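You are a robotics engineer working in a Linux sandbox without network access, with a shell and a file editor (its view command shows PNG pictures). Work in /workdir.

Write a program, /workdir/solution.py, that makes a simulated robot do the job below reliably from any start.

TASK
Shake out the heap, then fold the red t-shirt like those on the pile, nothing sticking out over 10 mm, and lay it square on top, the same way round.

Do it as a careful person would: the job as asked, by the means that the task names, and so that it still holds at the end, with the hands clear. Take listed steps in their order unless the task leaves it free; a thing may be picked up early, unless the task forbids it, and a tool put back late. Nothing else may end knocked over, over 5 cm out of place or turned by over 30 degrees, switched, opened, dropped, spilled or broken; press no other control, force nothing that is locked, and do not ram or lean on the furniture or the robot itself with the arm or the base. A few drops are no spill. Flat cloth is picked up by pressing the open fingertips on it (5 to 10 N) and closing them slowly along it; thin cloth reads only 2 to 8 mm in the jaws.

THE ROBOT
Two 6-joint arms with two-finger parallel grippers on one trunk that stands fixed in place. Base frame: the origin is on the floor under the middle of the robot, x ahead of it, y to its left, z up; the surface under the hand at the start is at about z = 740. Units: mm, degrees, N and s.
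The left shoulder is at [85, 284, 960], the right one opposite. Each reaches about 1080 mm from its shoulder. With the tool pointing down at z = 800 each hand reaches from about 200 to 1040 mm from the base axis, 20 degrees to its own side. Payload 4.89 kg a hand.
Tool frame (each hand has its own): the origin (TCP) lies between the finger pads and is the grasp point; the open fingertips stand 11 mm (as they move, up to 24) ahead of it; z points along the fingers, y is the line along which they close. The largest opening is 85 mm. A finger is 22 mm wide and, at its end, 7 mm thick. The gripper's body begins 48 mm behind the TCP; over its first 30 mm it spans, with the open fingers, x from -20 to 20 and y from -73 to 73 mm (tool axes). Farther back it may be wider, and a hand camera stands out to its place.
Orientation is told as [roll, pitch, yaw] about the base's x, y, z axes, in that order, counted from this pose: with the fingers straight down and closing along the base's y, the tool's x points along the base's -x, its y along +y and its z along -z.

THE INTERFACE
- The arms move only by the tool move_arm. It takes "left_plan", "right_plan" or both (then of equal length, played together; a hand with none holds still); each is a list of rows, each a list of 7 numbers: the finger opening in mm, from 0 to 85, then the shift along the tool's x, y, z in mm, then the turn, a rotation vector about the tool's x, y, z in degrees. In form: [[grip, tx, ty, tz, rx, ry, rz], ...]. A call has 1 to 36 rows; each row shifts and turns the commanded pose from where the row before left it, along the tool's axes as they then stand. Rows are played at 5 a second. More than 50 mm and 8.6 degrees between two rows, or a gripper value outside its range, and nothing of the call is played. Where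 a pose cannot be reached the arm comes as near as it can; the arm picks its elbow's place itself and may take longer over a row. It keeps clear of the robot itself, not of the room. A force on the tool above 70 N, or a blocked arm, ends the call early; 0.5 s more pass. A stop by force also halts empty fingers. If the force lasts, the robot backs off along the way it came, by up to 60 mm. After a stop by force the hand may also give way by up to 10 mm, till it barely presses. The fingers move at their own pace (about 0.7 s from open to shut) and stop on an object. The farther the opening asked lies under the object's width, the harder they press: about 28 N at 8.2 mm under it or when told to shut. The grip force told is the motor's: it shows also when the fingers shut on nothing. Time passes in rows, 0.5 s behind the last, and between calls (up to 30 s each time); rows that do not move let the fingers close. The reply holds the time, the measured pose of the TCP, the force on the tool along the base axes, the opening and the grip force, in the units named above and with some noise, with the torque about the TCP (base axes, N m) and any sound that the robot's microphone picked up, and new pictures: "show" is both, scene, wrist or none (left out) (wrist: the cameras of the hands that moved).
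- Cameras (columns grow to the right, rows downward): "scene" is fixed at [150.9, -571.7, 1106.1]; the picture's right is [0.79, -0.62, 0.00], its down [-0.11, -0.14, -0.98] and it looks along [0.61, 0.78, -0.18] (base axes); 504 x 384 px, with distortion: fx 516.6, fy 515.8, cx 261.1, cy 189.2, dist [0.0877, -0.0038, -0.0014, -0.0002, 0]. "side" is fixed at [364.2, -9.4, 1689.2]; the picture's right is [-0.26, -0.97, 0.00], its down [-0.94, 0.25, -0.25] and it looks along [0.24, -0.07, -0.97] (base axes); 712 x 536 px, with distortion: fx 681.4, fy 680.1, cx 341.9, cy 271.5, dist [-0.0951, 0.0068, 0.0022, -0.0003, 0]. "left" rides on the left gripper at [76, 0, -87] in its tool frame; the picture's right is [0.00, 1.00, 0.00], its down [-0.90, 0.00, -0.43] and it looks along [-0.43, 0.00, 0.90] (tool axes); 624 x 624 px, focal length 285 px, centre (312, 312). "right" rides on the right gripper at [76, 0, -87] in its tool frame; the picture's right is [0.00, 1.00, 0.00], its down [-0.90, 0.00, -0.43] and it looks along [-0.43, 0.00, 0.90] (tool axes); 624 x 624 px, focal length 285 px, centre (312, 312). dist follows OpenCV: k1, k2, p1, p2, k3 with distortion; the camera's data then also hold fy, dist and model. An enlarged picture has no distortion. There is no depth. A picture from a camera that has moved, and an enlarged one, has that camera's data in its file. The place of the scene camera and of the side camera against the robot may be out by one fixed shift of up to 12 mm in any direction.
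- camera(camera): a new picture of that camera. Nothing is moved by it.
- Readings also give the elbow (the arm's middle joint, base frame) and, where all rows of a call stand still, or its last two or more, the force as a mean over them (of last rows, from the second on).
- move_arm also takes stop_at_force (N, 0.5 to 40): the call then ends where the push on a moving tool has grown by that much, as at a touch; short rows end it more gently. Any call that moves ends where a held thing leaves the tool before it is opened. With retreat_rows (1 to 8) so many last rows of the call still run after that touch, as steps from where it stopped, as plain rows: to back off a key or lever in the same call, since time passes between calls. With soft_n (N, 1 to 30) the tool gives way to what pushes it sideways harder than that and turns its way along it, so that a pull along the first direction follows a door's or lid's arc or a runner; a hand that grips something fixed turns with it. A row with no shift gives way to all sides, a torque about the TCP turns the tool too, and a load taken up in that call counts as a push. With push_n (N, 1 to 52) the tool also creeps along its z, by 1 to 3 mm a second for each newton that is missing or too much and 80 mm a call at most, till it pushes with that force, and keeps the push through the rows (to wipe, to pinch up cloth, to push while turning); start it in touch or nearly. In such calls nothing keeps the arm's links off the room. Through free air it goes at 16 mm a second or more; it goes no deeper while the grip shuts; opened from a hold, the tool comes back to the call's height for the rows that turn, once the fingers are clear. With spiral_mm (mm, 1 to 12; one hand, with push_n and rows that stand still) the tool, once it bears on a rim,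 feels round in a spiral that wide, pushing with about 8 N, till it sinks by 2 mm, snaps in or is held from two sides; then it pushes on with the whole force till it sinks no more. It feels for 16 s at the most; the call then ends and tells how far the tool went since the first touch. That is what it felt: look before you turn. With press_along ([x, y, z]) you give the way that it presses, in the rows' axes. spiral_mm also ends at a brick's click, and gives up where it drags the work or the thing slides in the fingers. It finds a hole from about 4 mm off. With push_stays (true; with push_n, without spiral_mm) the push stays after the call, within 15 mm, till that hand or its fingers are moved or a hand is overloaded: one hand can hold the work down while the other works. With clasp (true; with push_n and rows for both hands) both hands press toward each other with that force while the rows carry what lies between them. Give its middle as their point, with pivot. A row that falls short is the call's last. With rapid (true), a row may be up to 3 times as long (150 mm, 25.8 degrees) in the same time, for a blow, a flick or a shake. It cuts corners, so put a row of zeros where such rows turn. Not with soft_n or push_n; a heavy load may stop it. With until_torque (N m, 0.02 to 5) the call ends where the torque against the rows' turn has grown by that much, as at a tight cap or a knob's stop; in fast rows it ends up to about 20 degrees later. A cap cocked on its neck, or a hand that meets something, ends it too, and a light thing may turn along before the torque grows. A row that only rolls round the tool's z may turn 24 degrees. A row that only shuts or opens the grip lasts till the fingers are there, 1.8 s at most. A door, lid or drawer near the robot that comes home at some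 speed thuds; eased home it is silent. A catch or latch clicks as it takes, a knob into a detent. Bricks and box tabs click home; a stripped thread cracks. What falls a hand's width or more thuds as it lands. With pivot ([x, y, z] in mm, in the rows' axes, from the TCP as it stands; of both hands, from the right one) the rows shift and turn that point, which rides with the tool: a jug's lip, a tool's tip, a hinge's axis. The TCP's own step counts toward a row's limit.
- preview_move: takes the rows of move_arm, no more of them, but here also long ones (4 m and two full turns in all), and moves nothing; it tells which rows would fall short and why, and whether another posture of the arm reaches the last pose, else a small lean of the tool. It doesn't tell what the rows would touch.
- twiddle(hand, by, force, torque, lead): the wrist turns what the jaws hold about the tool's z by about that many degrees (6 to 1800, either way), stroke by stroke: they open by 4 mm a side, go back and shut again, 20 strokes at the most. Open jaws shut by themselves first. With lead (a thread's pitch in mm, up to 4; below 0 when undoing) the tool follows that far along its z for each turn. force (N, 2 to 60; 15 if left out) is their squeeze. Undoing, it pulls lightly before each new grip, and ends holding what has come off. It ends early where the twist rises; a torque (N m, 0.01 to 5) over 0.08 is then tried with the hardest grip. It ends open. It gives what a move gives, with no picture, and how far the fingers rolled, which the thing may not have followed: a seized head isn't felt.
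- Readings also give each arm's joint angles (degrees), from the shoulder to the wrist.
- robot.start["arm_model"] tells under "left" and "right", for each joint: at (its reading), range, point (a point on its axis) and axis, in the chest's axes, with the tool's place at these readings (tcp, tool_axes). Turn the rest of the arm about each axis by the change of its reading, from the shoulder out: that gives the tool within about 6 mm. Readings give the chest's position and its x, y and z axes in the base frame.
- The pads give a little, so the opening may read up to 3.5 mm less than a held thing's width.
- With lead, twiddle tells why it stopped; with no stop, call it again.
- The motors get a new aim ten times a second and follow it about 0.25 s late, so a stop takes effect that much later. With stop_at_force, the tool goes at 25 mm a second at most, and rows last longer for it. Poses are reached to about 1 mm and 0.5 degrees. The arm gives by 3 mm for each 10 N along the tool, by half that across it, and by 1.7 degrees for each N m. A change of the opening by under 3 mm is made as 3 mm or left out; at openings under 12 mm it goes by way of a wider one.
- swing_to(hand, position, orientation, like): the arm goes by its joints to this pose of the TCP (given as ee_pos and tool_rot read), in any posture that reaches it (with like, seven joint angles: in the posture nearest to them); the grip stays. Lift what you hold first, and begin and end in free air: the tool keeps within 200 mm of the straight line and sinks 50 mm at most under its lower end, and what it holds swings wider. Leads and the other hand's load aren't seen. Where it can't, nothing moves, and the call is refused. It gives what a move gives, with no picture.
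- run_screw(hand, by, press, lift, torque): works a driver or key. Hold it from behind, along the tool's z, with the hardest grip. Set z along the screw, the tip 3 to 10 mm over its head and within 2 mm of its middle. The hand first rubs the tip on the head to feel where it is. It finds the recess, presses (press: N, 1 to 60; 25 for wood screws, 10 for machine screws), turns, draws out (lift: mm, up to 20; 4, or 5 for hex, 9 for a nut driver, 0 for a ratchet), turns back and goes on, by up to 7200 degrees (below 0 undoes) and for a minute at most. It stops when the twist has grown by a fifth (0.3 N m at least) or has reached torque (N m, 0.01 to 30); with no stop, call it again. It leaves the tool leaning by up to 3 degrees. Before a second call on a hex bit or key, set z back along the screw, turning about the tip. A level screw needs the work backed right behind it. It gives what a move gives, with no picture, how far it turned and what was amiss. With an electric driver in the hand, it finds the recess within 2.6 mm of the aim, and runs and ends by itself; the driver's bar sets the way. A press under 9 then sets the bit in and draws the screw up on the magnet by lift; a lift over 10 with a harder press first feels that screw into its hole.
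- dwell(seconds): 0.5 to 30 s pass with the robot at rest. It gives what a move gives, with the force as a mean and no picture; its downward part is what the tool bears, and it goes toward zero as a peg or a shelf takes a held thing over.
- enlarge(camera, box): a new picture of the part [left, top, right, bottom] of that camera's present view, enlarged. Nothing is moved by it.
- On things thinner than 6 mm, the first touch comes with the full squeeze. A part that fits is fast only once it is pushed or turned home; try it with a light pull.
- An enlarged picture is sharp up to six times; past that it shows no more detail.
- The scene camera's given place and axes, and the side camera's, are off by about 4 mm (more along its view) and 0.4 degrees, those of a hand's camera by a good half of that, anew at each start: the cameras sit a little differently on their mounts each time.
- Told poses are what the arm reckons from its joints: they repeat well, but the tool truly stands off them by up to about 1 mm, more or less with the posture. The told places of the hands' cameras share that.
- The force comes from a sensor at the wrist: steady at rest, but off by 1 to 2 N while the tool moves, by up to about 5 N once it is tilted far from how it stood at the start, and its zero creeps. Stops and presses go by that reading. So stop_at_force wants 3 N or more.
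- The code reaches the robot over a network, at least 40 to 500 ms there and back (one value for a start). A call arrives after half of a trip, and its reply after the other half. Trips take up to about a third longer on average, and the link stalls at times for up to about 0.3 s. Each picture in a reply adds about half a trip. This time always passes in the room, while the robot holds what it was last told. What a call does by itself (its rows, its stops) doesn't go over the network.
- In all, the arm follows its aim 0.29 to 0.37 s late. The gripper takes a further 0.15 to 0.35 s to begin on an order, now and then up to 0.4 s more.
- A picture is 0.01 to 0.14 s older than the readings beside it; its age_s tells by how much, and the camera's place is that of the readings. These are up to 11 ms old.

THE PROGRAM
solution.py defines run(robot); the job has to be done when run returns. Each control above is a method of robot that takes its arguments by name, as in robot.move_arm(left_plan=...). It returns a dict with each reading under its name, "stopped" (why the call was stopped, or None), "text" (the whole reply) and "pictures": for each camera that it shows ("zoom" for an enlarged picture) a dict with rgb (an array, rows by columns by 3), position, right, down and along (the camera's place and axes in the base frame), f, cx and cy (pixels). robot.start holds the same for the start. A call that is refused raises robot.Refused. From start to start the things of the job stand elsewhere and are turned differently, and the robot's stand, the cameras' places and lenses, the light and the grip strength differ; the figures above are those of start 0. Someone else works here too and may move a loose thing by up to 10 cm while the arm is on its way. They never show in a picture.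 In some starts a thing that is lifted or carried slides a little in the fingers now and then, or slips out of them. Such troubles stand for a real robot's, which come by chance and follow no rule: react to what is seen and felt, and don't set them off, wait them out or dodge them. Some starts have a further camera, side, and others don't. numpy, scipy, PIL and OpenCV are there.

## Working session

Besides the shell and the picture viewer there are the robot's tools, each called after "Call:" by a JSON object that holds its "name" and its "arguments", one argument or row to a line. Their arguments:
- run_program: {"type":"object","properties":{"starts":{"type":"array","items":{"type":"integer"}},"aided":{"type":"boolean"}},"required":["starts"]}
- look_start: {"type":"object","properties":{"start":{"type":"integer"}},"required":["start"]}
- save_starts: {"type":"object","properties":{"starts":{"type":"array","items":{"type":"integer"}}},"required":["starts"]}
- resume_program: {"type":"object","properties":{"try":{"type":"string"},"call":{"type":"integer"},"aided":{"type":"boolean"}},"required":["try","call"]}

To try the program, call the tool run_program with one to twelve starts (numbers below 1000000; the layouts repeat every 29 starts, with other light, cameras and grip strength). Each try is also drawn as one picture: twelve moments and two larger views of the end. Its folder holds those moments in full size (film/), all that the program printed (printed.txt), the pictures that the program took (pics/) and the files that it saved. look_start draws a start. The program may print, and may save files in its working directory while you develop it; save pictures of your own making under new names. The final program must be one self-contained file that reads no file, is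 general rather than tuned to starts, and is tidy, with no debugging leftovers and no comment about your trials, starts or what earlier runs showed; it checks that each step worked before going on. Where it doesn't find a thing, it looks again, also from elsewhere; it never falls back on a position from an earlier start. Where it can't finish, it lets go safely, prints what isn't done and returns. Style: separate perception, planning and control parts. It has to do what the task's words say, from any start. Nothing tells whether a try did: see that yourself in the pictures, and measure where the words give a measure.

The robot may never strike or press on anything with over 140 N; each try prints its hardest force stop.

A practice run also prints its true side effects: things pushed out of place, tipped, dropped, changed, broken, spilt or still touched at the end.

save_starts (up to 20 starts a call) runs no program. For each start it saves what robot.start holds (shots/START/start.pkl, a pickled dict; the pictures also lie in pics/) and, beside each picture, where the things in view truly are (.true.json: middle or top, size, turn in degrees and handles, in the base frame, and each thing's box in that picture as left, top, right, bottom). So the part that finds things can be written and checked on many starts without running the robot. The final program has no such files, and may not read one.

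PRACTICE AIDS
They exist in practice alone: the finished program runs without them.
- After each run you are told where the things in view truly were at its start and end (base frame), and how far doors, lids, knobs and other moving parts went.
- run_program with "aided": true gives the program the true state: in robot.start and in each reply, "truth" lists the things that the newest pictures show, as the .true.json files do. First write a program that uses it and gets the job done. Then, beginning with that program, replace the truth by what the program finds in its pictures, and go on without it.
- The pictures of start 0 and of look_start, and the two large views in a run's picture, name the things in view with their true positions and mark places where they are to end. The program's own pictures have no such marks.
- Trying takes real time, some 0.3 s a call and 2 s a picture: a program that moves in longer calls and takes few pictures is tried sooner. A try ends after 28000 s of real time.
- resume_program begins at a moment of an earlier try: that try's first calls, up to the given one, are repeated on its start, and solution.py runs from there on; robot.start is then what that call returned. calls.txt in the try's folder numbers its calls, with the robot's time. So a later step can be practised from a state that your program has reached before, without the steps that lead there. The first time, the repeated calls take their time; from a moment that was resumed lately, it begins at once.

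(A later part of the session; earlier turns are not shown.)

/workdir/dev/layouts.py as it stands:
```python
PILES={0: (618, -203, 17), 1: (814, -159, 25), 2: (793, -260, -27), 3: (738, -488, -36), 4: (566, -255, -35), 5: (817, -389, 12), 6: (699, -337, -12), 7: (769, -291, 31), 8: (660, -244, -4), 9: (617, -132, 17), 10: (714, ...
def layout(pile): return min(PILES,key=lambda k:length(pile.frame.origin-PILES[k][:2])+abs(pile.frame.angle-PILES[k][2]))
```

Call:
{"name": "run_program", "arguments": {
  "starts": [291,292,293,294,295,297,298,299,301,302,303,305],
  "aided": false
}}

```text
start 291: the program ran to its end; ended at 203 s after 63 calls; force stops 0; side effects: none; picture: runs/050_start291/film.png
truly, at the start (base frame, mm): patched red t-shirt middle [745.0, 161.0, 763.0], its own corners (two of the hem, then the upper outer ends) [[659.0, 129.0, 742.0], [737.0, 80.0, 755.0], [812.0, 81.0, 751.0], [696.0, 257.0, 741.0]], the middle of its top edge [856.0, 142.0, 755.0], 24% lying open; short divider middle [595.0, 433.0, 757.0], turned -180.0 degrees; long divider middle [595.0, 468.0, 757.0], turned -180.0 degrees; short divider middle [595.0, 503.0, 757.0], turned -180.0 degrees; divider holder middle [595.0, 503.0, 746.0], turned -90.0 degrees; long divider middle [595.0, 538.0, 757.0], turned -180.0 degrees; green button tube middle [448.0, 537.0, 762.0], turned -90.0 degrees; pink chalk shaker middle [382.0, 500.0, 760.0], turned -90.0 degrees; short divider middle [595.0, 573.0, 757.0], turned -180.0 degrees; folded yellow t-shirt middle [814.0, -159.0, 770.0], turned -65.0 degrees; folded blue t-shirt middle [815.0, -149.0, 750.0], turned -68.0 degrees; blue darning wool middle [382.0, 575.0, 761.0], turned -90.0 degrees
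truly, at the end (base frame, mm): patched red t-shirt middle [811.0, -165.0, 796.0], its own corners (two of the hem, then the upper outer ends) [[857.0, -123.0, 788.0], [901.0, -180.0, 787.0], [876.0, -192.0, 805.0], [826.0, -126.0, 795.0]], the middle of its top edge [906.0, -123.0, 781.0], 28% lying open; short divider middle [595.0, 433.0, 757.0], turned -180.0 degrees; pink chalk shaker middle [382.0, 500.0, 760.0], turned -90.0 degrees; green button tube middle [448.0, 537.0, 762.0], turned -90.0 degrees; long divider middle [595.0, 468.0, 757.0], turned -180.0 degrees; short divider middle [595.0, 503.0, 757.0], turned -180.0 degrees; long divider middle [595.0, 538.0, 757.0], turned -180.0 degrees; divider holder middle [595.0, 503.0, 746.0], turned -90.0 degrees; blue darning wool middle [382.0, 575.0, 761.0], turned -90.0 degrees; number four slice middle [655.0, -450.0, 749.0], turned -180.0 degrees; short divider middle [595.0, 573.0, 757.0], turned -180.0 degrees
The shirt lies folded on the pile.

start 292: the program ran to its end; ended at 516 s after 163 calls; force stops 0; side effects: none; picture: runs/050_start292/film.png
truly, at the start (base frame, mm): patched red t-shirt middle [677.0, -41.0, 763.0], its own corners (two of the hem, then the upper outer ends) [[595.0, -82.0, 742.0], [678.0, -121.0, 755.0], [753.0, -112.0, 751.0], [618.0, 49.0, 741.0]], the middle of its top edge [789.0, -47.0, 755.0], 24% lying open; short divider middle [545.0, 283.0, 757.0], turned -180.0 degrees; long divider middle [545.0, 318.0, 757.0], turned -180.0 degrees; short divider middle [545.0, 353.0, 757.0], turned -180.0 degrees; divider holder middle [545.0, 353.0, 746.0], turned -90.0 degrees; long divider middle [545.0, 388.0, 757.0], turned -180.0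 degrees; short divider middle [545.0, 423.0, 757.0], turned -180.0 degrees; folded yellow t-shirt middle [792.0, -260.0, 770.0], turned -117.0 degrees; folded blue t-shirt middle [795.0, -258.0, 750.0], turned -120.0 degrees; leaflet middle [799.0, 575.0, 873.0], turned -90.0 degrees; green button tube middle [398.0, 387.0, 762.0], turned -90.0 degrees; number four slice middle [605.0, -600.0, 749.0], turned -180.0 degrees; number two slice middle [725.0, -601.0, 749.0], turned -180.0 degrees; pink chalk shaker middle [332.0, 350.0, 760.0], turned -90.0 degrees
truly, at the end (base frame, mm): patched red t-shirt middle [788.0, -255.0, 796.0], its own corners (two of the hem, then the upper outer ends) [[859.0, -271.0, 794.0], [806.0, -343.0, 784.0], [812.0, -332.0, 804.0], [805.0, -243.0, 799.0]], the middle of its top edge [884.0, -295.0, 781.0], 28% lying open; green button tube middle [398.0, 387.0, 762.0], turned -90.0 degrees; short divider middle [545.0, 423.0, 757.0], turned -180.0 degrees; long divider middle [545.0, 388.0, 757.0], turned -180.0 degrees; short divider middle [545.0, 353.0, 757.0], turned -180.0 degrees; long divider middle [545.0, 318.0, 757.0], turned -180.0 degrees; divider holder middle [545.0, 353.0, 746.0], turned -90.0 degrees; short divider middle [545.0, 283.0, 757.0], turned -180.0 degrees; blue darning wool middle [332.0, 425.0, 761.0], turned -90.0 degrees; pink chalk shaker middle [332.0, 350.0, 760.0], turned -90.0 degrees
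The shirt lies folded on the pile.

start 293: the program ran to its end; ended at 189 s after 65 calls; force stops 0; side effects: none; picture: runs/050_start293/film.png
truly, at the start (base frame, mm): patched red t-shirt middle [847.0, -239.0, 763.0], its own corners (two of the hem, then the upper outer ends) [[759.0, -261.0, 742.0], [831.0, -318.0, 755.0], [905.0, -325.0, 751.0], [809.0, -138.0, 741.0]], the middle of its top edge [955.0, -269.0, 755.0], 24% lying open; short divider middle [745.0, 83.0, 757.0], turned -180.0 degrees; long divider middle [745.0, 118.0, 757.0], turned -180.0 degrees; green button tube middle [598.0, 187.0, 762.0], turned -90.0 degrees; short divider middle [745.0, 153.0, 757.0], turned -180.0 degrees; pink chalk shaker middle [532.0, 150.0, 760.0], turned -90.0 degrees; divider holder middle [745.0, 153.0, 746.0], turned -90.0 degrees; long divider middle [745.0, 188.0, 757.0], turned -180.0 degrees; short divider middle [745.0, 223.0, 757.0], turned -180.0 degrees; blue darning wool middle [532.0, 225.0, 761.0], turned -90.0 degrees; folded yellow t-shirt middle [738.0, -488.0, 770.0], turned -126.0 degrees; folded blue t-shirt middle [738.0, -484.0, 750.0], turned -128.0 degrees
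truly, at the end (base frame, mm): patched red t-shirt middle [729.0, -483.0, 794.0], its own corners (two of the hem, then the upper outer ends) [[818.0, -470.0, 795.0], [754.0, -557.0, 787.0], [731.0, -529.0, 793.0], [811.0, -473.0, 795.0]], the middle of its top edge [808.0, -562.0, 780.0], 30% lying open
The shirt lies folded on the pile.

start 294: the program ran to its end; ended at 461 s after 141 calls; force stops 0; side effects: none; picture: runs/050_start294/film.png
truly, at the start (base frame, mm): patched red t-shirt middle [653.0, 1.0, 763.0], its own corners (two of the hem, then the upper outer ends) [[562.0, 13.0, 742.0], [608.0, -66.0, 755.0], [675.0, -101.0, 751.0], [654.0, 109.0, 741.0]], the middle of its top edge [742.0, -67.0, 755.0], 24% lying open; folded yellow t-shirt middle [565.0, -255.0, 770.0], turned -126.0 degrees; short divider middle [495.0, 283.0, 757.0], turned -180.0 degrees; long divider middle [495.0, 318.0, 757.0], turned -180.0 degrees; folded blue t-shirt middle [566.0, -251.0, 750.0], turned -128.0 degrees; short divider middle [495.0, 353.0, 757.0], turned -180.0 degrees; divider holder middle [495.0, 353.0, 746.0], turned -90.0 degrees; long divider middle [495.0, 388.0, 757.0], turned -180.0 degrees; short divider middle [495.0, 423.0, 757.0], turned -180.0 degrees; green button tube middle [348.0, 387.0, 762.0], turned -90.0 degrees; pink chalk shaker middle [282.0, 350.0, 760.0], turned -90.0 degrees; blue darning wool middle [282.0, 425.0, 761.0], turned -90.0 degrees
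truly, at the end (base frame, mm): patched red t-shirt middle [561.0, -254.0, 796.0], its own corners (two of the hem, then the upper outer ends) [[633.0, -271.0, 786.0], [586.0, -314.0, 793.0], [542.0, -303.0, 807.0], [629.0, -250.0, 792.0]], the middle of its top edge [638.0, -324.0, 779.0], 28% lying open; long divider middle [495.0, 388.0, 757.0], turned -180.0 degrees; short divider middle [495.0, 423.0, 757.0], turned -180.0 degrees; short divider middle [495.0, 353.0, 757.0], turned -180.0 degrees; long divider middle [495.0, 318.0, 757.0], turned -180.0 degrees; divider holder middle [495.0, 353.0, 746.0], turned -90.0 degrees; short divider middle [495.0, 283.0, 757.0], turned -180.0 degrees; green button tube middle [348.0, 387.0, 762.0], turned -90.0 degrees; folded yellow t-shirt middle [565.0, -255.0, 770.0], turned -125.0 degrees; folded blue t-shirt middle [566.0, -250.0, 750.0], turned -128.0 degrees; blue darning wool middle [282.0, 425.0, 761.0], turned -90.0 degrees; pink chalk shaker middle [282.0, 350.0, 760.0], turned -90.0 degrees; number four slice middle [555.0, -600.0, 749.0], turned -180.0 degrees
Starting over: it isn't as wide as those on the pile and something sticks out at a side.
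The shirt lies folded on the pile.

start 295: the program ran to its end; ended at 208 s after 65 calls; force stops 0; side effects: none; picture: runs/050_start295/film.png
truly, at the start (base frame, mm): patched red t-shirt middle [682.0, -199.0, 763.0], its own corners (two of the hem, then the upper outer ends) [[593.0, -220.0, 742.0], [664.0, -278.0, 755.0], [738.0, -287.0, 751.0], [646.0, -98.0, 741.0]], the middle of its top edge [789.0, -232.0, 755.0], 24% lying open; short divider middle [595.0, 133.0, 757.0], turned -180.0 degrees; long divider middle [595.0, 168.0, 757.0], turned -180.0 degrees; short divider middle [595.0, 203.0, 757.0], turned -180.0 degrees; divider holder middle [595.0, 203.0, 746.0], turned -90.0 degrees; long divider middle [595.0, 238.0, 757.0], turned -180.0 degrees; green button tube middle [448.0, 237.0, 762.0], turned -90.0 degrees; short divider middle [595.0, 273.0, 757.0], turned -180.0 degrees; pink chalk shaker middle [382.0, 200.0, 760.0], turned -90.0 degrees; blue darning wool middle [382.0, 275.0, 761.0], turned -90.0 degrees; folded yellow t-shirt middle [817.0, -389.0, 770.0], turned -78.0 degrees; folded blue t-shirt middle [821.0, -379.0, 750.0], turned -81.0 degrees
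truly, at the end (base frame, mm): patched red t-shirt middle [816.0, -393.0, 794.0], its own corners (two of the hem, then the upper outer ends) [[879.0, -348.0, 789.0], [889.0, -416.0, 793.0], [865.0, -424.0, 790.0], [842.0, -334.0, 795.0]], the middle of its top edge [921.0, -383.0, 777.0], 29% lying open; green button tube middle [448.0, 237.0, 762.0], turned -90.0 degrees; short divider middle [595.0, 273.0, 757.0], turned -180.0 degrees; long divider middle [595.0, 238.0, 757.0], turned -180.0 degrees; pink chalk shaker middle [382.0, 200.0, 760.0], turned -90.0 degrees; short divider middle [595.0, 203.0, 757.0], turned -180.0 degrees
The shirt lies folded on the pile.

start 297: the program ran to its end; ended at 193 s after 63 calls; force stops 0; side effects: none; picture: runs/050_start297/film.png
truly, at the start (base frame, mm): patched red t-shirt middle [717.0, -61.0, 763.0], its own corners (two of the hem, then the upper outer ends) [[627.0, -73.0, 742.0], [691.0, -138.0, 755.0], [764.0, -155.0, 751.0], [692.0, 43.0, 741.0]], the middle of its top edge [821.0, -105.0, 755.0], 24% lying open; short divider middle [545.0, 283.0, 757.0], turned -180.0 degrees; long divider middle [545.0, 318.0, 757.0], turned -180.0 degrees; short divider middle [545.0, 353.0, 757.0], turned -180.0 degrees; folded yellow t-shirt middle [769.0, -290.0, 770.0], turned -59.0 degrees; divider holder middle [545.0, 353.0, 746.0], turned -90.0 degrees; long divider middle [545.0, 388.0, 757.0], turned -180.0 degrees; folded blue t-shirt middle [770.0, -284.0, 750.0], turned -62.0 degrees; green button tube middle [398.0, 388.0, 762.0], turned -90.0 degrees; short divider middle [545.0, 423.0, 757.0], turned -180.0 degrees; pink chalk shaker middle [332.0, 350.0, 760.0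], turned -90.0 degrees; blue darning wool middle [332.0, 425.0, 761.0], turned -90.0 degrees; number four slice middle [605.0, -599.0, 749.0], turned -180.0 degrees
truly, at the end (base frame, mm): patched red t-shirt middle [762.0, -296.0, 797.0], its own corners (two of the hem, then the upper outer ends) [[829.0, -238.0, 789.0], [831.0, -300.0, 786.0], [824.0, -342.0, 785.0], [783.0, -248.0, 797.0]], the middle of its top edge [851.0, -250.0, 782.0], 27% lying open; green button tube middle [398.0, 388.0, 762.0], turned -90.0 degrees; long divider middle [545.0, 388.0, 757.0], turned -180.0 degrees; short divider middle [545.0, 423.0, 757.0], turned -180.0 degrees; short divider middle [545.0, 353.0, 757.0], turned -180.0 degrees; long divider middle [545.0, 318.0, 757.0], turned -180.0 degrees; divider holder middle [545.0, 353.0, 746.0], turned -90.0 degrees; short divider middle [545.0, 283.0, 757.0], turned -180.0 degrees; pink chalk shaker middle [332.0, 350.0, 760.0], turned -90.0 degrees
The shirt lies folded on the pile.

start 298: the program ran to its end; ended at 514 s after 174 calls; force stops 0; side effects: none; picture: runs/050_start298/film.png
truly, at the start (base frame, mm): patched red t-shirt middle [634.0, 61.0, 763.0], its own corners (two of the hem, then the upper outer ends) [[546.0, 38.0, 742.0], [619.0, -18.0, 755.0], [693.0, -24.0, 751.0], [595.0, 161.0, 741.0]], the middle of its top edge [743.0, 32.0, 755.0], 24% lying open; short divider middle [495.0, 333.0, 757.0], turned -180.0 degrees; long divider middle [495.0, 368.0, 757.0], turned -180.0 degrees; short divider middle [495.0, 403.0, 757.0], turned -180.0 degrees; divider holder middle [495.0, 403.0, 746.0], turned -90.0 degrees; long divider middle [495.0, 438.0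, 757.0], turned -180.0 degrees; folded yellow t-shirt middle [660.0, -244.0, 770.0], turned -94.0 degrees; short divider middle [495.0, 473.0, 757.0], turned -180.0 degrees; folded blue t-shirt middle [666.0, -240.0, 750.0], turned -96.0 degrees; leaflet middle [749.0, 625.0, 873.0], turned -90.0 degrees; green button tube middle [348.0, 437.0, 762.0], turned -90.0 degrees
truly, at the end (base frame, mm): patched red t-shirt middle [658.0, -244.0, 797.0], its own corners (two of the hem, then the upper outer ends) [[741.0, -222.0, 786.0], [702.0, -275.0, 789.0], [706.0, -291.0, 786.0], [706.0, -204.0, 792.0]], the middle of its top edge [762.0, -250.0, 780.0], 27% lying open; short divider middle [495.0, 403.0, 757.0], turned -180.0 degrees; long divider middle [495.0, 368.0, 757.0], turned -180.0 degrees; long divider middle [495.0, 438.0, 757.0], turned -180.0 degrees; short divider middle [495.0, 333.0, 757.0], turned -180.0 degrees; short divider middle [495.0, 473.0, 757.0], turned -180.0 degrees; divider holder middle [495.0, 403.0, 746.0], turned -90.0 degrees; green button tube middle [348.0, 437.0, 762.0], turned -90.0 degrees; number four slice middle [555.0, -550.0, 749.0], turned -180.0 degrees; pink chalk shaker middle [282.0, 400.0, 760.0], turned -90.0 degrees; blue darning wool middle [282.0, 475.0, 761.0], turned -90.0 degrees; folded yellow t-shirt middle [660.0, -244.0, 770.0], turned -94.0 degrees
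Starting over: something sticks out at a side.
The shirt lies folded on the pile.

start 299: the program ran to its end; ended at 228 s after 63 calls; force stops 0; side effects: none; picture: runs/050_start299/film.png
truly, at the start (base frame, mm): patched red t-shirt middle [677.0, 174.0, 763.0], its own corners (two of the hem, then the upper outer ends) [[599.0, 127.0, 742.0], [685.0, 94.0, 755.0], [758.0, 108.0, 751.0], [612.0, 259.0, 741.0]], the middle of its top edge [790.0, 176.0, 755.0], 24% lying open; folded yellow t-shirt middle [617.0, -132.0, 770.0], turned -73.0 degrees; folded blue t-shirt middle [620.0, -122.0, 750.0], turned -76.0 degrees; short divider middle [545.0, 483.0, 757.0], turned -180.0 degrees; long divider middle [545.0, 518.0, 757.0], turned -180.0 degrees; short divider middle [545.0, 553.0, 757.0], turned -180.0 degrees; number four slice middle [605.0, -400.0, 749.0], turned -180.0 degrees; divider holder middle [545.0, 553.0, 746.0], turned -90.0 degrees; long divider middle [545.0, 588.0, 757.0], turned -180.0 degrees; number two slice middle [725.0, -401.0, 749.0], turned -180.0 degrees; short divider middle [545.0, 623.0, 757.0], turned -180.0 degrees; green button tube middle [398.0, 587.0, 762.0], turned -90.0 degrees; hem plate middle [828.0, -410.0, 744.0], turned 90.0 degrees; number three slice middle [605.0, -486.0, 749.0], turned -180.0 degrees; number eight slice middle [725.0, -483.0, 749.0], turned -180.0 degrees; pink chalk shaker middle [332.0, 550.0, 760.0], turned -90.0 degrees
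truly, at the end (base frame, mm): patched red t-shirt middle [616.0, -130.0, 797.0], its own corners (two of the hem, then the upper outer ends) [[673.0, -28.0, 781.0], [685.0, -146.0, 786.0], [681.0, -171.0, 789.0], [635.0, -46.0, 799.0]], the middle of its top edge [712.0, -98.0, 780.0], 28% lying open; short divider middle [545.0, 483.0, 757.0], turned -180.0 degrees; long divider middle [545.0, 518.0, 757.0], turned -180.0 degrees; number four slice middle [605.0, -400.0, 749.0], turned -180.0 degrees; short divider middle [545.0, 553.0, 757.0], turned -180.0 degrees; number three slice middle [605.0, -486.0, 749.0], turned -180.0 degrees; divider holder middle [545.0, 553.0, 746.0], turned -90.0 degrees; green button tube middle [398.0, 587.0, 762.0], turned -90.0 degrees; long divider middle [545.0, 588.0, 757.0], turned -180.0 degrees; pink chalk shaker middle [332.0, 550.0, 760.0], turned -90.0 degrees
The shirt lies folded on the pile.

start 301: the program ran to its end; ended at 875 s after 256 calls; force stops 0; side effects: none; picture: runs/050_start301/film.png
truly, at the start (base frame, mm): patched red t-shirt middle [586.0, 11.0, 763.0], its own corners (two of the hem, then the upper outer ends) [[497.0, 29.0, 742.0], [537.0, -54.0, 755.0], [602.0, -92.0, 751.0], [595.0, 118.0, 741.0]], the middle of its top edge [671.0, -63.0, 755.0], 24% lying open; short divider middle [545.0, 283.0, 757.0], turned -180.0 degrees; long divider middle [545.0, 318.0, 757.0], turned -180.0 degrees; short divider middle [545.0, 353.0, 757.0], turned -180.0 degrees; folded yellow t-shirt middle [650.0, -308.0, 770.0], turned -79.0 degrees; divider holder middle [545.0, 353.0, 746.0], turned -90.0 degrees; long divider middle [545.0, 388.0, 757.0], turned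 -180.0 degrees; short divider middle [545.0, 423.0, 757.0], turned -180.0 degrees; folded blue t-shirt middle [655.0, -298.0, 750.0], turned -82.0 degrees; green button tube middle [398.0, 387.0, 762.0], turned -90.0 degrees; pink chalk shaker middle [332.0, 350.0, 760.0], turned -90.0 degrees; blue darning wool middle [332.0, 425.0, 761.0], turned -90.0 degrees
truly, at the end (base frame, mm): patched red t-shirt middle [644.0, -309.0, 795.0], its own corners (two of the hem, then the upper outer ends) [[701.0, -277.0, 800.0], [725.0, -321.0, 797.0], [692.0, -366.0, 789.0], [685.0, -259.0, 802.0]], the middle of its top edge [743.0, -292.0, 780.0], 27% lying open; green button tube middle [398.0, 387.0, 762.0], turned -90.0 degrees; long divider middle [545.0, 388.0, 757.0], turned -180.0 degrees; short divider middle [545.0, 423.0, 757.0], turned -180.0 degrees; short divider middle [545.0, 353.0, 757.0], turned -180.0 degrees; long divider middle [545.0, 318.0, 757.0], turned -180.0 degrees; divider holder middle [545.0, 353.0, 746.0], turned -90.0 degrees; short divider middle [545.0, 283.0, 757.0], turned -180.0 degrees; blue darning wool middle [332.0, 425.0, 761.0], turned -90.0 degrees; pink chalk shaker middle [332.0, 350.0, 760.0], turned -90.0 degrees; folded yellow t-shirt middle [645.0, -307.0, 770.0], turned -77.0 degrees; folded blue t-shirt middle [649.0, -297.0, 750.0], turned -80.0 degrees
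Starting over: something sticks out at a side.
The shirt lies folded on the pile.

start 302: the program ran to its end; ended at 190 s after 62 calls; force stops 0; side effects: none; picture: runs/050_start302/film.png
truly, at the start (base frame, mm): patched red t-shirt middle [606.0, -90.0, 763.0], its own corners (two of the hem, then the upper outer ends) [[521.0, -122.0, 742.0], [599.0, -170.0, 755.0], [674.0, -169.0, 751.0], [556.0, 5.0, 741.0]], the middle of its top edge [717.0, -108.0, 755.0], 24% lying open; folded yellow t-shirt middle [602.0, -345.0, 770.0], turned -61.0 degrees; folded blue t-shirt middle [603.0, -338.0, 750.0], turned -63.0 degrees; short divider middle [495.0, 233.0, 757.0], turned -180.0 degrees; long divider middle [495.0, 268.0, 757.0], turned -180.0 degrees; short divider middle [495.0, 303.0, 757.0], turned -180.0 degrees; divider holder middle [495.0, 303.0, 746.0], turned -90.0 degrees; long divider middle [495.0, 338.0, 757.0], turned -180.0 degrees; short divider middle [495.0, 373.0, 757.0], turned -180.0 degrees; green button tube middle [348.0, 338.0, 762.0], turned -90.0 degrees; number four slice middle [555.0, -649.0, 749.0], turned -180.0 degrees; leaflet middle [748.0, 525.0, 873.0], turned -90.0 degrees; number two slice middle [675.0, -651.0, 749.0], turned -180.0 degrees
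truly, at the end (base frame, mm): patched red t-shirt middle [598.0, -349.0, 796.0], its own corners (two of the hem, then the upper outer ends) [[654.0, -280.0, 786.0], [670.0, -338.0, 789.0], [637.0, -378.0, 790.0], [623.0, -274.0, 799.0]], the middle of its top edge [688.0, -314.0, 782.0], 27% lying open; short divider middle [495.0, 373.0, 757.0], turned -180.0 degrees; long divider middle [495.0, 338.0, 757.0], turned -180.0 degrees; folded yellow t-shirt middle [602.0, -345.0, 770.0], turned -61.0 degrees; short divider middle [495.0, 303.0, 757.0], turned -180.0 degrees; long divider middle [495.0, 268.0, 757.0], turned -180.0 degrees; green button tube middle [348.0, 338.0, 762.0], turned -90.0 degrees; divider holder middle [495.0, 303.0, 746.0], turned -90.0 degrees; folded blue t-shirt middle [603.0, -338.0, 750.0], turned -63.0 degrees; short divider middle [495.0, 233.0, 757.0], turned -180.0 degrees; blue darning wool middle [282.0, 375.0, 761.0], turned -90.0 degrees; leaflet middle [748.0, 525.0, 873.0], turned -90.0 degrees; pink chalk shaker middle [282.0, 300.0, 760.0], turned -90.0 degrees
The shirt lies folded on the pile.

start 303: the program ran to its end; ended at 206 s after 63 calls; force stops 0; side effects: none; picture: runs/050_start303/film.png
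truly, at the start (base frame, mm): patched red t-shirt middle [723.0, 85.0, 763.0], its own corners (two of the hem, then the upper outer ends) [[632.0, 82.0, 742.0], [691.0, 11.0, 755.0], [762.0, -12.0, 751.0], [708.0, 191.0, 741.0]], the middle of its top edge [823.0, 32.0, 755.0], 24% lying open; folded yellow t-shirt middle [610.0, -224.0, 770.0], turned -85.0 degrees; folded blue t-shirt middle [616.0, -217.0, 750.0], turned -88.0 degrees; short divider middle [595.0, 333.0, 757.0], turned -180.0 degrees; long divider middle [595.0, 368.0, 757.0], turned -180.0 degrees; short divider middle [595.0, 403.0, 757.0], turned -180.0 degrees; divider holder middle [595.0, 403.0, 746.0], turned -90.0 degrees; long divider middle [595.0, 438.0, 757.0], turned -180.0 degrees; short divider middle [595.0, 473.0, 757.0], turned -180.0 degrees; green button tube middle [448.0, 437.0, 762.0], turned -90.0 degrees; pink chalk shaker middle [382.0, 400.0, 760.0], turned -90.0 degrees
truly, at the end (base frame, mm): patched red t-shirt middle [604.0, -226.0, 796.0], its own corners (two of the hem, then the upper outer ends) [[673.0, -195.0, 803.0], [680.0, -266.0, 789.0], [648.0, -252.0, 809.0], [633.0, -163.0, 796.0]], the middle of its top edge [700.0, -216.0, 782.0], 26% lying open; green button tube middle [448.0, 437.0, 762.0], turned -90.0 degrees; pink chalk shaker middle [382.0, 400.0, 760.0], turned -90.0 degrees; blue darning wool middle [382.0, 475.0, 761.0], turned -90.0 degrees; short divider middle [595.0, 403.0, 757.0], turned -180.0 degrees; long divider middle [595.0, 368.0, 757.0], turned -180.0 degrees; long divider middle [595.0, 438.0, 757.0], turned -180.0 degrees; short divider middle [595.0, 333.0, 757.0], turned -180.0 degrees; short divider middle [595.0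, 473.0, 757.0], turned -180.0 degrees; divider holder middle [595.0, 403.0, 746.0], turned -90.0 degrees; folded yellow t-shirt middle [610.0, -224.0, 770.0], turned -85.0 degrees
The shirt lies folded on the pile.

start 305: the program ran to its end; ended at 563 s after 189 calls; force stops 0; side effects: none; picture: runs/050_start305/film.png
truly, at the start (base frame, mm): patched red t-shirt middle [700.0, -65.0, 763.0], its own corners (two of the hem, then the upper outer ends) [[609.0, -62.0, 742.0], [662.0, -136.0, 755.0], [732.0, -164.0, 751.0], [691.0, 42.0, 741.0]], the middle of its top edge [796.0, -124.0, 755.0], 24% lying open; folded yellow t-shirt middle [789.0, -281.0, 770.0], turned -124.0 degrees; short divider middle [545.0, 283.0, 757.0], turned -180.0 degrees; long divider middle [545.0, 318.0, 757.0], turned -180.0 degrees; folded blue t-shirt middle [790.0, -276.0, 750.0], turned -126.0 degrees; short divider middle [545.0, 353.0, 757.0], turned -180.0 degrees; divider holder middle [545.0, 353.0, 746.0], turned -90.0 degrees; long divider middle [545.0, 388.0, 757.0], turned -180.0 degrees; short divider middle [545.0, 423.0, 757.0], turned -180.0 degrees; green button tube middle [398.0, 387.0, 762.0], turned -90.0 degrees; pink chalk shaker middle [332.0, 350.0, 760.0], turned -90.0 degrees
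truly, at the end (base frame, mm): patched red t-shirt middle [782.0, -279.0, 797.0], its own corners (two of the hem, then the upper outer ends) [[875.0, -272.0, 782.0], [804.0, -342.0, 782.0], [798.0, -344.0, 803.0], [858.0, -281.0, 796.0]], the middle of its top edge [857.0, -345.0, 782.0], 29% lying open; green button tube middle [398.0, 387.0, 762.0], turned -90.0 degrees; long divider middle [545.0, 388.0, 757.0], turned -180.0 degrees; short divider middle [545.0, 423.0, 757.0], turned -180.0 degrees; short divider middle [545.0, 353.0, 757.0], turned -180.0 degrees; long divider middle [545.0, 318.0, 757.0], turned -180.0 degrees; divider holder middle [545.0, 353.0, 746.0], turned -90.0 degrees; short divider middle [545.0, 283.0, 757.0], turned -180.0 degrees; blue darning wool middle [332.0, 425.0, 761.0], turned -90.0 degrees; pink chalk shaker middle [332.0, 350.0, 760.0], turned -90.0 degrees
Starting over: something sticks out at a side.
The shirt lies folded on the pile.
```

```bash
cd /workdir && python3 dev/judge.py 050 dev/a.png 300 291 292 293 294 295 297 298 299 301 302 303 305
```

```text
291 L 203 W 171 fill 0.89 out 6.1 lead 5.5 turn -2.2 edges [ 0. -3.] [  1. -11.]
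292 L 203 W 172 fill 0.90 out 3.8 lead 9.0 turn 0.4 edges [1. 7.] [ 6. -1.]
293 L 218 W 184 fill 0.89 out 8.0 lead 1.6 turn -1.8 edges [-8. -7.] [12. -3.]
294 L 202 W 180 fill 0.88 out 5.9 lead 6.4 turn -3.3 edges [ 3. -7.] [ 7. -3.]
295 L 199 W 185 fill 0.90 out 6.7 lead 5.8 turn -1.4 edges [ 1. -8.] [ 3. -3.]
297 L 203 W 173 fill 0.86 out 8.7 lead 8.3 turn -4.2 edges [-4.  2.] [ 6. -4.]
298 L 199 W 166 fill 0.91 out 5.3 lead 3.2 turn 1.5 edges [5. 8.] [ 6. -5.]
299 L 201 W 176 fill 0.89 out 7.7 lead 3.2 turn 2.3 edges [ 4. 11.] [6. 9.]
301 L 198 W 171 fill 0.92 out 2.1 lead 8.9 turn 0.3 edges [0. 3.] [-1. -6.]
302 L 201 W 169 fill 0.91 out 3.3 lead 6.8 turn -0.4 edges [-1.  1.] [  2. -10.]
303 L 200 W 165 fill 0.91 out 3.8 lead 6.4 turn 1.5 edges [-4.  7.] [-1. -9.]
305 L 204 W 180 fill 0.88 out 4.6 lead 4.6 turn -0.9 edges [-1. -2.] [ 4. -1.]
```

View /workdir/dev/a.png

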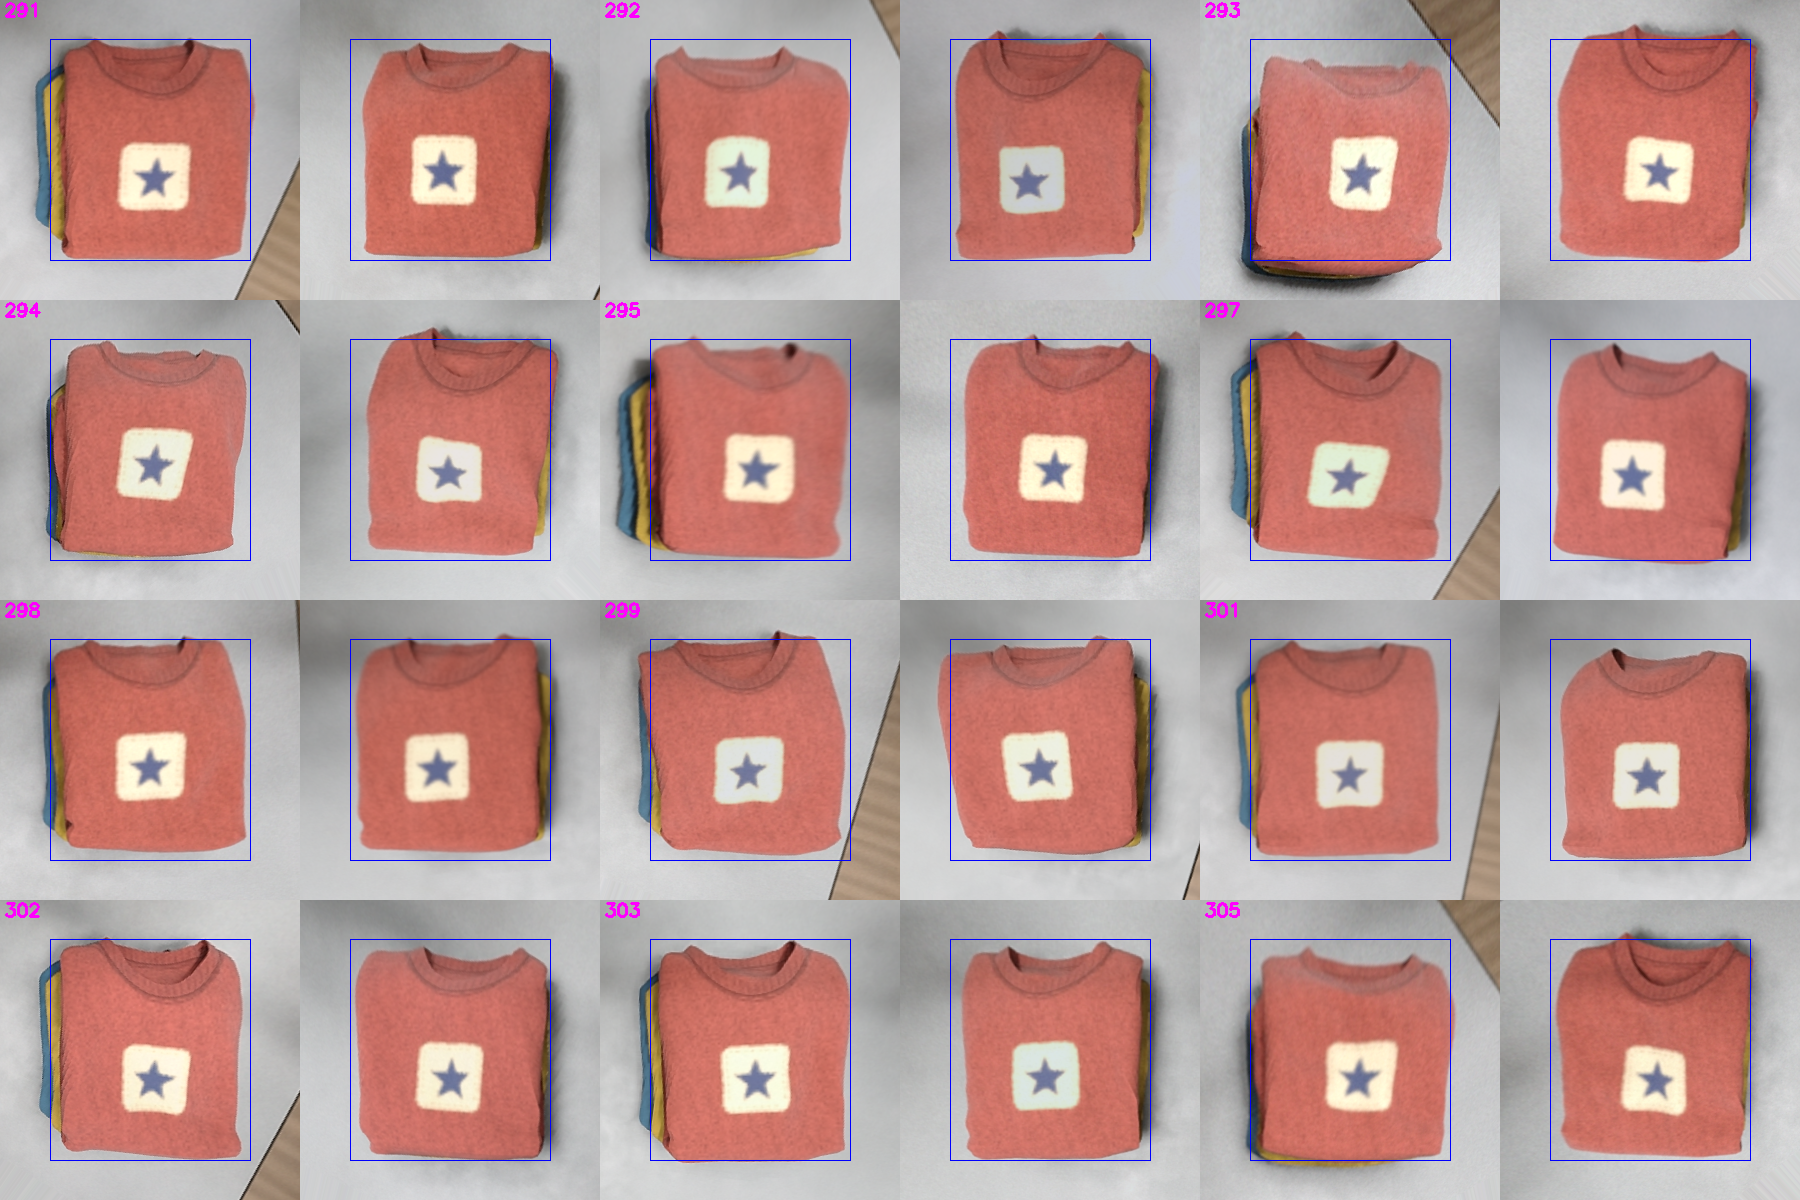

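Call:
{"name": "run_program", "arguments": {
  "starts": [307,310,311,312,313],
  "aided": false
}}

```text
start 307: the program ran to its end; ended at 747 s after 220 calls; force stops 0; side effects: none; picture: runs/051_start307/film.png
truly, at the start (base frame, mm): patched red t-shirt middle [731.0, 107.0, 763.0], its own corners (two of the hem, then the upper outer ends) [[645.0, 79.0, 742.0], [721.0, 27.0, 755.0], [796.0, 25.0, 751.0], [687.0, 205.0, 741.0]], the middle of its top edge [842.0, 84.0, 755.0], 24% lying open; short divider middle [595.0, 433.0, 757.0], turned -180.0 degrees; long divider middle [595.0, 468.0, 757.0], turned -180.0 degrees; short divider middle [595.0, 503.0, 757.0], turned -180.0 degrees; divider holder middle [595.0, 503.0, 746.0], turned -90.0 degrees; long divider middle [595.0, 538.0, 757.0], turned -180.0 degrees; short divider middle [595.0, 573.0, 757.0], turned -180.0 degrees; folded yellow t-shirt middle [765.0, -111.0, 770.0], turned -80.0 degrees; green button tube middle [448.0, 537.0, 762.0], turned -90.0 degrees; folded blue t-shirt middle [769.0, -101.0, 750.0], turned -82.0 degrees; pink chalk shaker middle [382.0, 500.0, 760.0], turned -90.0 degrees; blue darning wool middle [382.0, 575.0, 761.0], turned -90.0 degrees; number four slice middle [655.0, -450.0, 749.0], turned -180.0 degrees; leaflet middle [849.0, 725.0, 873.0], turned -90.0 degrees
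truly, at the end (base frame, mm): patched red t-shirt middle [757.0, -114.0, 796.0], its own corners (two of the hem, then the upper outer ends) [[831.0, -61.0, 789.0], [834.0, -131.0, 805.0], [801.0, -175.0, 794.0], [781.0, -69.0, 796.0]], the middle of its top edge [854.0, -107.0, 782.0], 28% lying open; short divider middle [595.0, 433.0, 757.0], turned -180.0 degrees; green button tube middle [448.0, 537.0, 762.0], turned -90.0 degrees; pink chalk shaker middle [382.0, 500.0, 760.0], turned -90.0 degrees; long divider middle [595.0, 468.0, 757.0], turned -180.0 degrees; short divider middle [595.0, 503.0, 757.0], turned -180.0 degrees; long divider middle [595.0, 538.0, 757.0], turned -180.0 degrees; divider holder middle [595.0, 503.0, 746.0], turned -90.0 degrees; blue darning wool middle [382.0, 575.0, 761.0], turned -90.0 degrees; number four slice middle [655.0, -450.0, 749.0], turned -180.0 degrees; short divider middle [595.0, 573.0, 757.0], turned -180.0 degrees
Starting over: something sticks out at a side.
The shirt lies folded on the pile.

start 310: the program ran to its end; ended at 212 s after 63 calls; force stops 0; side effects: none; picture: runs/051_start310/film.png
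truly, at the start (base frame, mm): patched red t-shirt middle [703.0, 7.0, 763.0], its own corners (two of the hem, then the upper outer ends) [[630.0, -47.0, 742.0], [718.0, -72.0, 755.0], [790.0, -51.0, 751.0], [630.0, 86.0, 741.0]], the middle of its top edge [815.0, 19.0, 755.0], 24% lying open; folded yellow t-shirt middle [783.0, -251.0, 770.0], turned -87.0 degrees; short divider middle [545.0, 283.0, 757.0], turned -180.0 degrees; long divider middle [545.0, 318.0, 757.0], turned -180.0 degrees; folded blue t-shirt middle [789.0, -245.0, 750.0], turned -90.0 degrees; short divider middle [545.0, 353.0, 757.0], turned -180.0 degrees; divider holder middle [545.0, 353.0, 746.0], turned -90.0 degrees; long divider middle [545.0, 388.0, 757.0], turned -180.0 degrees; short divider middle [545.0, 423.0, 757.0], turned -180.0 degrees; green button tube middle [398.0, 388.0, 762.0], turned -90.0 degrees; pink chalk shaker middle [332.0, 350.0, 760.0], turned -90.0 degrees; number four slice middle [605.0, -599.0, 749.0], turned -180.0 degrees; number two slice middle [725.0, -601.0, 749.0], turned -180.0 degrees; blue darning wool middle [332.0, 425.0, 761.0], turned -90.0 degrees; hem plate middle [828.0, -610.0, 744.0], turned 90.0 degrees
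truly, at the end (base frame, mm): patched red t-shirt middle [779.0, -257.0, 797.0], its own corners (two of the hem, then the upper outer ends) [[826.0, -241.0, 788.0], [835.0, -305.0, 787.0], [836.0, -306.0, 792.0], [803.0, -211.0, 803.0]], the middle of its top edge [886.0, -254.0, 779.0], 30% lying open; green button tube middle [398.0, 388.0, 762.0], turned -90.0 degrees; short divider middle [545.0, 423.0, 757.0], turned -180.0 degrees; long divider middle [545.0, 388.0, 757.0], turned -180.0 degrees; short divider middle [545.0, 353.0, 757.0], turned -180.0 degrees; long divider middle [545.0, 318.0, 757.0], turned -180.0 degrees; divider holder middle [545.0, 353.0, 746.0], turned -90.0 degrees; short divider middle [545.0, 283.0, 757.0], turned -180.0 degrees; blue darning wool middle [332.0, 425.0, 761.0], turned -90.0 degrees; pink chalk shaker middle [332.0, 350.0, 760.0], turned -90.0 degrees
The shirt lies folded on the pile.

start 311: the program ran to its end; ended at 220 s after 75 calls; force stops 0; side effects: none; picture: runs/051_start311/film.png
truly, at the start (base frame, mm): patched red t-shirt middle [659.0, 38.0, 763.0], its own corners (two of the hem, then the upper outer ends) [[573.0, 8.0, 742.0], [649.0, -42.0, 755.0], [724.0, -43.0, 751.0], [612.0, 135.0, 741.0]], the middle of its top edge [769.0, 17.0, 755.0], 24% lying open; short divider middle [545.0, 383.0, 757.0], turned -180.0 degrees; long divider middle [545.0, 418.0, 757.0], turned -180.0 degrees; short divider middle [545.0, 453.0, 757.0], turned -180.0 degrees; divider holder middle [545.0, 453.0, 746.0], turned -90.0 degrees; long divider middle [545.0, 488.0, 757.0], turned -180.0 degrees; short divider middle [545.0, 523.0, 757.0], turned -180.0 degrees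; folded yellow t-shirt middle [597.0, -225.0, 770.0], turned -102.0 degrees; folded blue t-shirt middle [601.0, -222.0, 750.0], turned -104.0 degrees; green button tube middle [398.0, 487.0, 762.0], turned -90.0 degrees; pink chalk shaker middle [332.0, 450.0, 760.0], turned -90.0 degrees; leaflet middle [799.0, 675.0, 873.0], turned -90.0 degrees; blue darning wool middle [332.0, 525.0, 761.0], turned -90.0 degrees; number four slice middle [605.0, -500.0, 749.0], turned -180.0 degrees
truly, at the end (base frame, mm): patched red t-shirt middle [583.0, -223.0, 793.0], its own corners (two of the hem, then the upper outer ends) [[677.0, -223.0, 788.0], [667.0, -289.0, 791.0], [622.0, -274.0, 796.0], [631.0, -184.0, 791.0]], the middle of its top edge [672.0, -247.0, 788.0], 27% lying open; short divider middle [545.0, 383.0, 757.0], turned -180.0 degrees; long divider middle [545.0, 418.0, 757.0], turned -180.0 degrees; short divider middle [545.0, 453.0, 757.0], turned -180.0 degrees; green button tube middle [398.0, 487.0, 762.0], turned -90.0 degrees; long divider middle [545.0, 488.0, 757.0], turned -180.0 degrees; divider holder middle [545.0, 453.0, 746.0], turned -90.0 degrees; short divider middle [545.0, 523.0, 757.0], turned -180.0 degrees; pink chalk shaker middle [332.0, 450.0, 760.0], turned -90.0 degrees; number four slice middle [605.0, -500.0, 749.0], turned -180.0 degrees; blue darning wool middle [332.0, 525.0, 761.0], turned -90.0 degrees; folded yellow t-shirt middle [593.0, -225.0, 770.0], turned -102.0 degrees; folded blue t-shirt middle [597.0, -221.0, 750.0], turned -104.0 degrees
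The shirt lies folded on the pile.

start 312: the program ran to its end; ended at 285 s after 99 calls; force stops 0; side effects: none; picture: runs/051_start312/film.png
truly, at the start (base frame, mm): patched red t-shirt middle [667.0, 97.0, 763.0], its own corners (two of the hem, then the upper outer ends) [[581.0, 69.0, 742.0], [657.0, 17.0, 755.0], [732.0, 15.0, 751.0], [623.0, 195.0, 741.0]], the middle of its top edge [778.0, 74.0, 755.0], 24% lying open; folded yellow t-shirt middle [542.0, -187.0, 770.0], turned -72.0 degrees; folded blue t-shirt middle [545.0, -176.0, 750.0], turned -75.0 degrees; short divider middle [495.0, 433.0, 757.0], turned -180.0 degrees; long divider middle [495.0, 468.0, 757.0], turned -180.0 degrees; short divider middle [495.0, 503.0, 757.0], turned -180.0 degrees; divider holder middle [495.0, 503.0, 746.0], turned -90.0 degrees; long divider middle [495.0, 538.0, 757.0], turned -180.0 degrees; short divider middle [495.0, 573.0, 757.0], turned -180.0 degrees; green button tube middle [348.0, 537.0, 762.0], turned -90.0 degrees; pink chalk shaker middle [282.0, 500.0, 760.0], turned -90.0 degrees; blue darning wool middle [282.0, 575.0, 761.0], turned -90.0 degrees
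truly, at the end (base frame, mm): patched red t-shirt middle [538.0, -186.0, 796.0], its own corners (two of the hem, then the upper outer ends) [[592.0, -128.0, 785.0], [624.0, -232.0, 793.0], [571.0, -221.0, 792.0], [555.0, -121.0, 805.0]], the middle of its top edge [637.0, -150.0, 781.0], 29% lying open; short divider middle [495.0, 433.0, 757.0], turned -180.0 degrees; long divider middle [495.0, 468.0, 757.0], turned -180.0 degrees; short divider middle [495.0, 503.0, 757.0], turned -180.0 degrees; number four slice middle [555.0, -450.0, 749.0], turned -180.0 degrees; long divider middle [495.0, 538.0, 757.0], turned -180.0 degrees; divider holder middle [495.0, 503.0, 746.0], turned -90.0 degrees; short divider middle [495.0, 573.0, 757.0], turned -180.0 degrees; number three slice middle [555.0, -536.0, 749.0], turned -180.0 degrees; green button tube middle [348.0, 537.0, 762.0], turned -90.0 degrees; folded yellow t-shirt middle [542.0, -187.0, 770.0], turned -72.0 degrees; pink chalk shaker middle [282.0, 500.0, 760.0], turned -90.0 degrees; number two slice middle [675.0, -451.0, 749.0], turned -180.0 degrees
The shirt lies folded on the pile.

start 313: the program ran to its end; ended at 211 s after 63 calls; force stops 0; side effects: none; picture: runs/051_start313/film.png
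truly, at the start (base frame, mm): patched red t-shirt middle [689.0, -12.0, 763.0], its own corners (two of the hem, then the upper outer ends) [[600.0, -33.0, 742.0], [671.0, -91.0, 755.0], [746.0, -100.0, 751.0], [652.0, 89.0, 741.0]], the middle of its top edge [797.0, -45.0, 755.0], 23% lying open; folded yellow t-shirt middle [589.0, -250.0, 770.0], turned -67.0 degrees; folded blue t-shirt middle [591.0, -239.0, 750.0], turned -70.0 degrees; short divider middle [545.0, 333.0, 757.0], turned -180.0 degrees; long divider middle [545.0, 368.0, 757.0], turned -180.0 degrees; short divider middle [545.0, 403.0, 757.0], turned -180.0 degrees; divider holder middle [545.0, 403.0, 746.0], turned -90.0 degrees; long divider middle [545.0, 438.0, 757.0], turned -180.0 degrees; short divider middle [545.0, 473.0, 757.0], turned -180.0 degrees; green button tube middle [398.0, 437.0, 762.0], turned -90.0 degrees; pink chalk shaker middle [332.0, 400.0, 760.0], turned -90.0 degrees; blue darning wool middle [332.0, 475.0, 761.0], turned -90.0 degrees; leaflet middle [799.0, 625.0, 873.0], turned -90.0 degrees
truly, at the end (base frame, mm): patched red t-shirt middle [582.0, -253.0, 796.0], its own corners (two of the hem, then the upper outer ends) [[635.0, -182.0, 785.0], [655.0, -261.0, 787.0], [650.0, -276.0, 797.0], [609.0, -196.0, 794.0]], the middle of its top edge [679.0, -218.0, 782.0], 29% lying open; short divider middle [545.0, 403.0, 757.0], turned -180.0 degrees; green button tube middle [398.0, 437.0, 762.0], turned -90.0 degrees; long divider middle [545.0, 368.0, 757.0], turned -180.0 degrees; long divider middle [545.0, 438.0, 757.0], turned -180.0 degrees; short divider middle [545.0, 333.0, 757.0], turned -180.0 degrees; short divider middle [545.0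, 473.0, 757.0], turned -180.0 degrees; divider holder middle [545.0, 403.0, 746.0], turned -90.0 degrees; pink chalk shaker middle [332.0, 400.0, 760.0], turned -90.0 degrees; blue darning wool middle [332.0, 475.0, 761.0], turned -90.0 degrees; folded yellow t-shirt middle [589.0, -250.0, 770.0], turned -67.0 degrees; folded blue t-shirt middle [591.0, -239.0, 750.0], turned -70.0 degrees; number four slice middle [605.0, -550.0, 749.0], turned -180.0 degrees
The shirt lies folded on the pile.
```

```bash
cd /workdir && python3 dev/judge.py 051 dev/a.png 300 307 310 311 312 313 && cmp solution.py dev/solution_049.py && cmp solution.py runs/051_start313/solution.py && echo same && grep -c "Starting over" runs/049_*/printed.txt runs/050_*/printed.txt runs/051_*/printed.txt | grep -v ':0' ; grep -h "Starting over" runs/049_*/printed.txt runs/050_*/printed.txt runs/051_*/printed.txt | sort | uniq -c; head -5 runs/051_start311/calls.txt; grep -il -E "left the tool|thud|stopped" runs/049_*/calls.txt runs/050_*/calls.txt runs/051_*/calls.txt
```

```text
307 L 200 W 181 fill 0.86 out 5.9 lead 10.5 turn 0.3 edges [-2.  1.] [-1.  2.]
310 L 200 W 185 fill 0.88 out 8.5 lead 6.2 turn -2.5 edges [  0. -12.] [-0. -7.]
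311 L 195 W 184 fill 0.88 out 5.9 lead 9.5 turn -2.6 edges [-11.  -7.] [-15.  -4.]
312 L 200 W 182 fill 0.89 out 6.2 lead 6.8 turn -0.9 edges [ 1. -4.] [ 4. -2.]
313 L 205 W 176 fill 0.89 out 5.9 lead 6.4 turn -2.3 edges [-5.  0.] [ 4. -4.]
same
runs/049_start256/printed.txt:2
runs/049_start259/printed.txt:2
runs/050_start294/printed.txt:1
runs/050_start298/printed.txt:1
runs/050_start301/printed.txt:1
runs/050_start305/printed.txt:1
runs/051_start307/printed.txt:1
      2 Starting over: it isn't as wide as those on the pile and something sticks out at a side.
      1 Starting over: it isn't square and something sticks out at a side.
      6 Starting over: something sticks out at a side.
1 2.4 s move_arm
2 4.3 s move_arm
3 6.1 s move_arm
4 10.2 s move_arm
5 14.1 s move_arm
```

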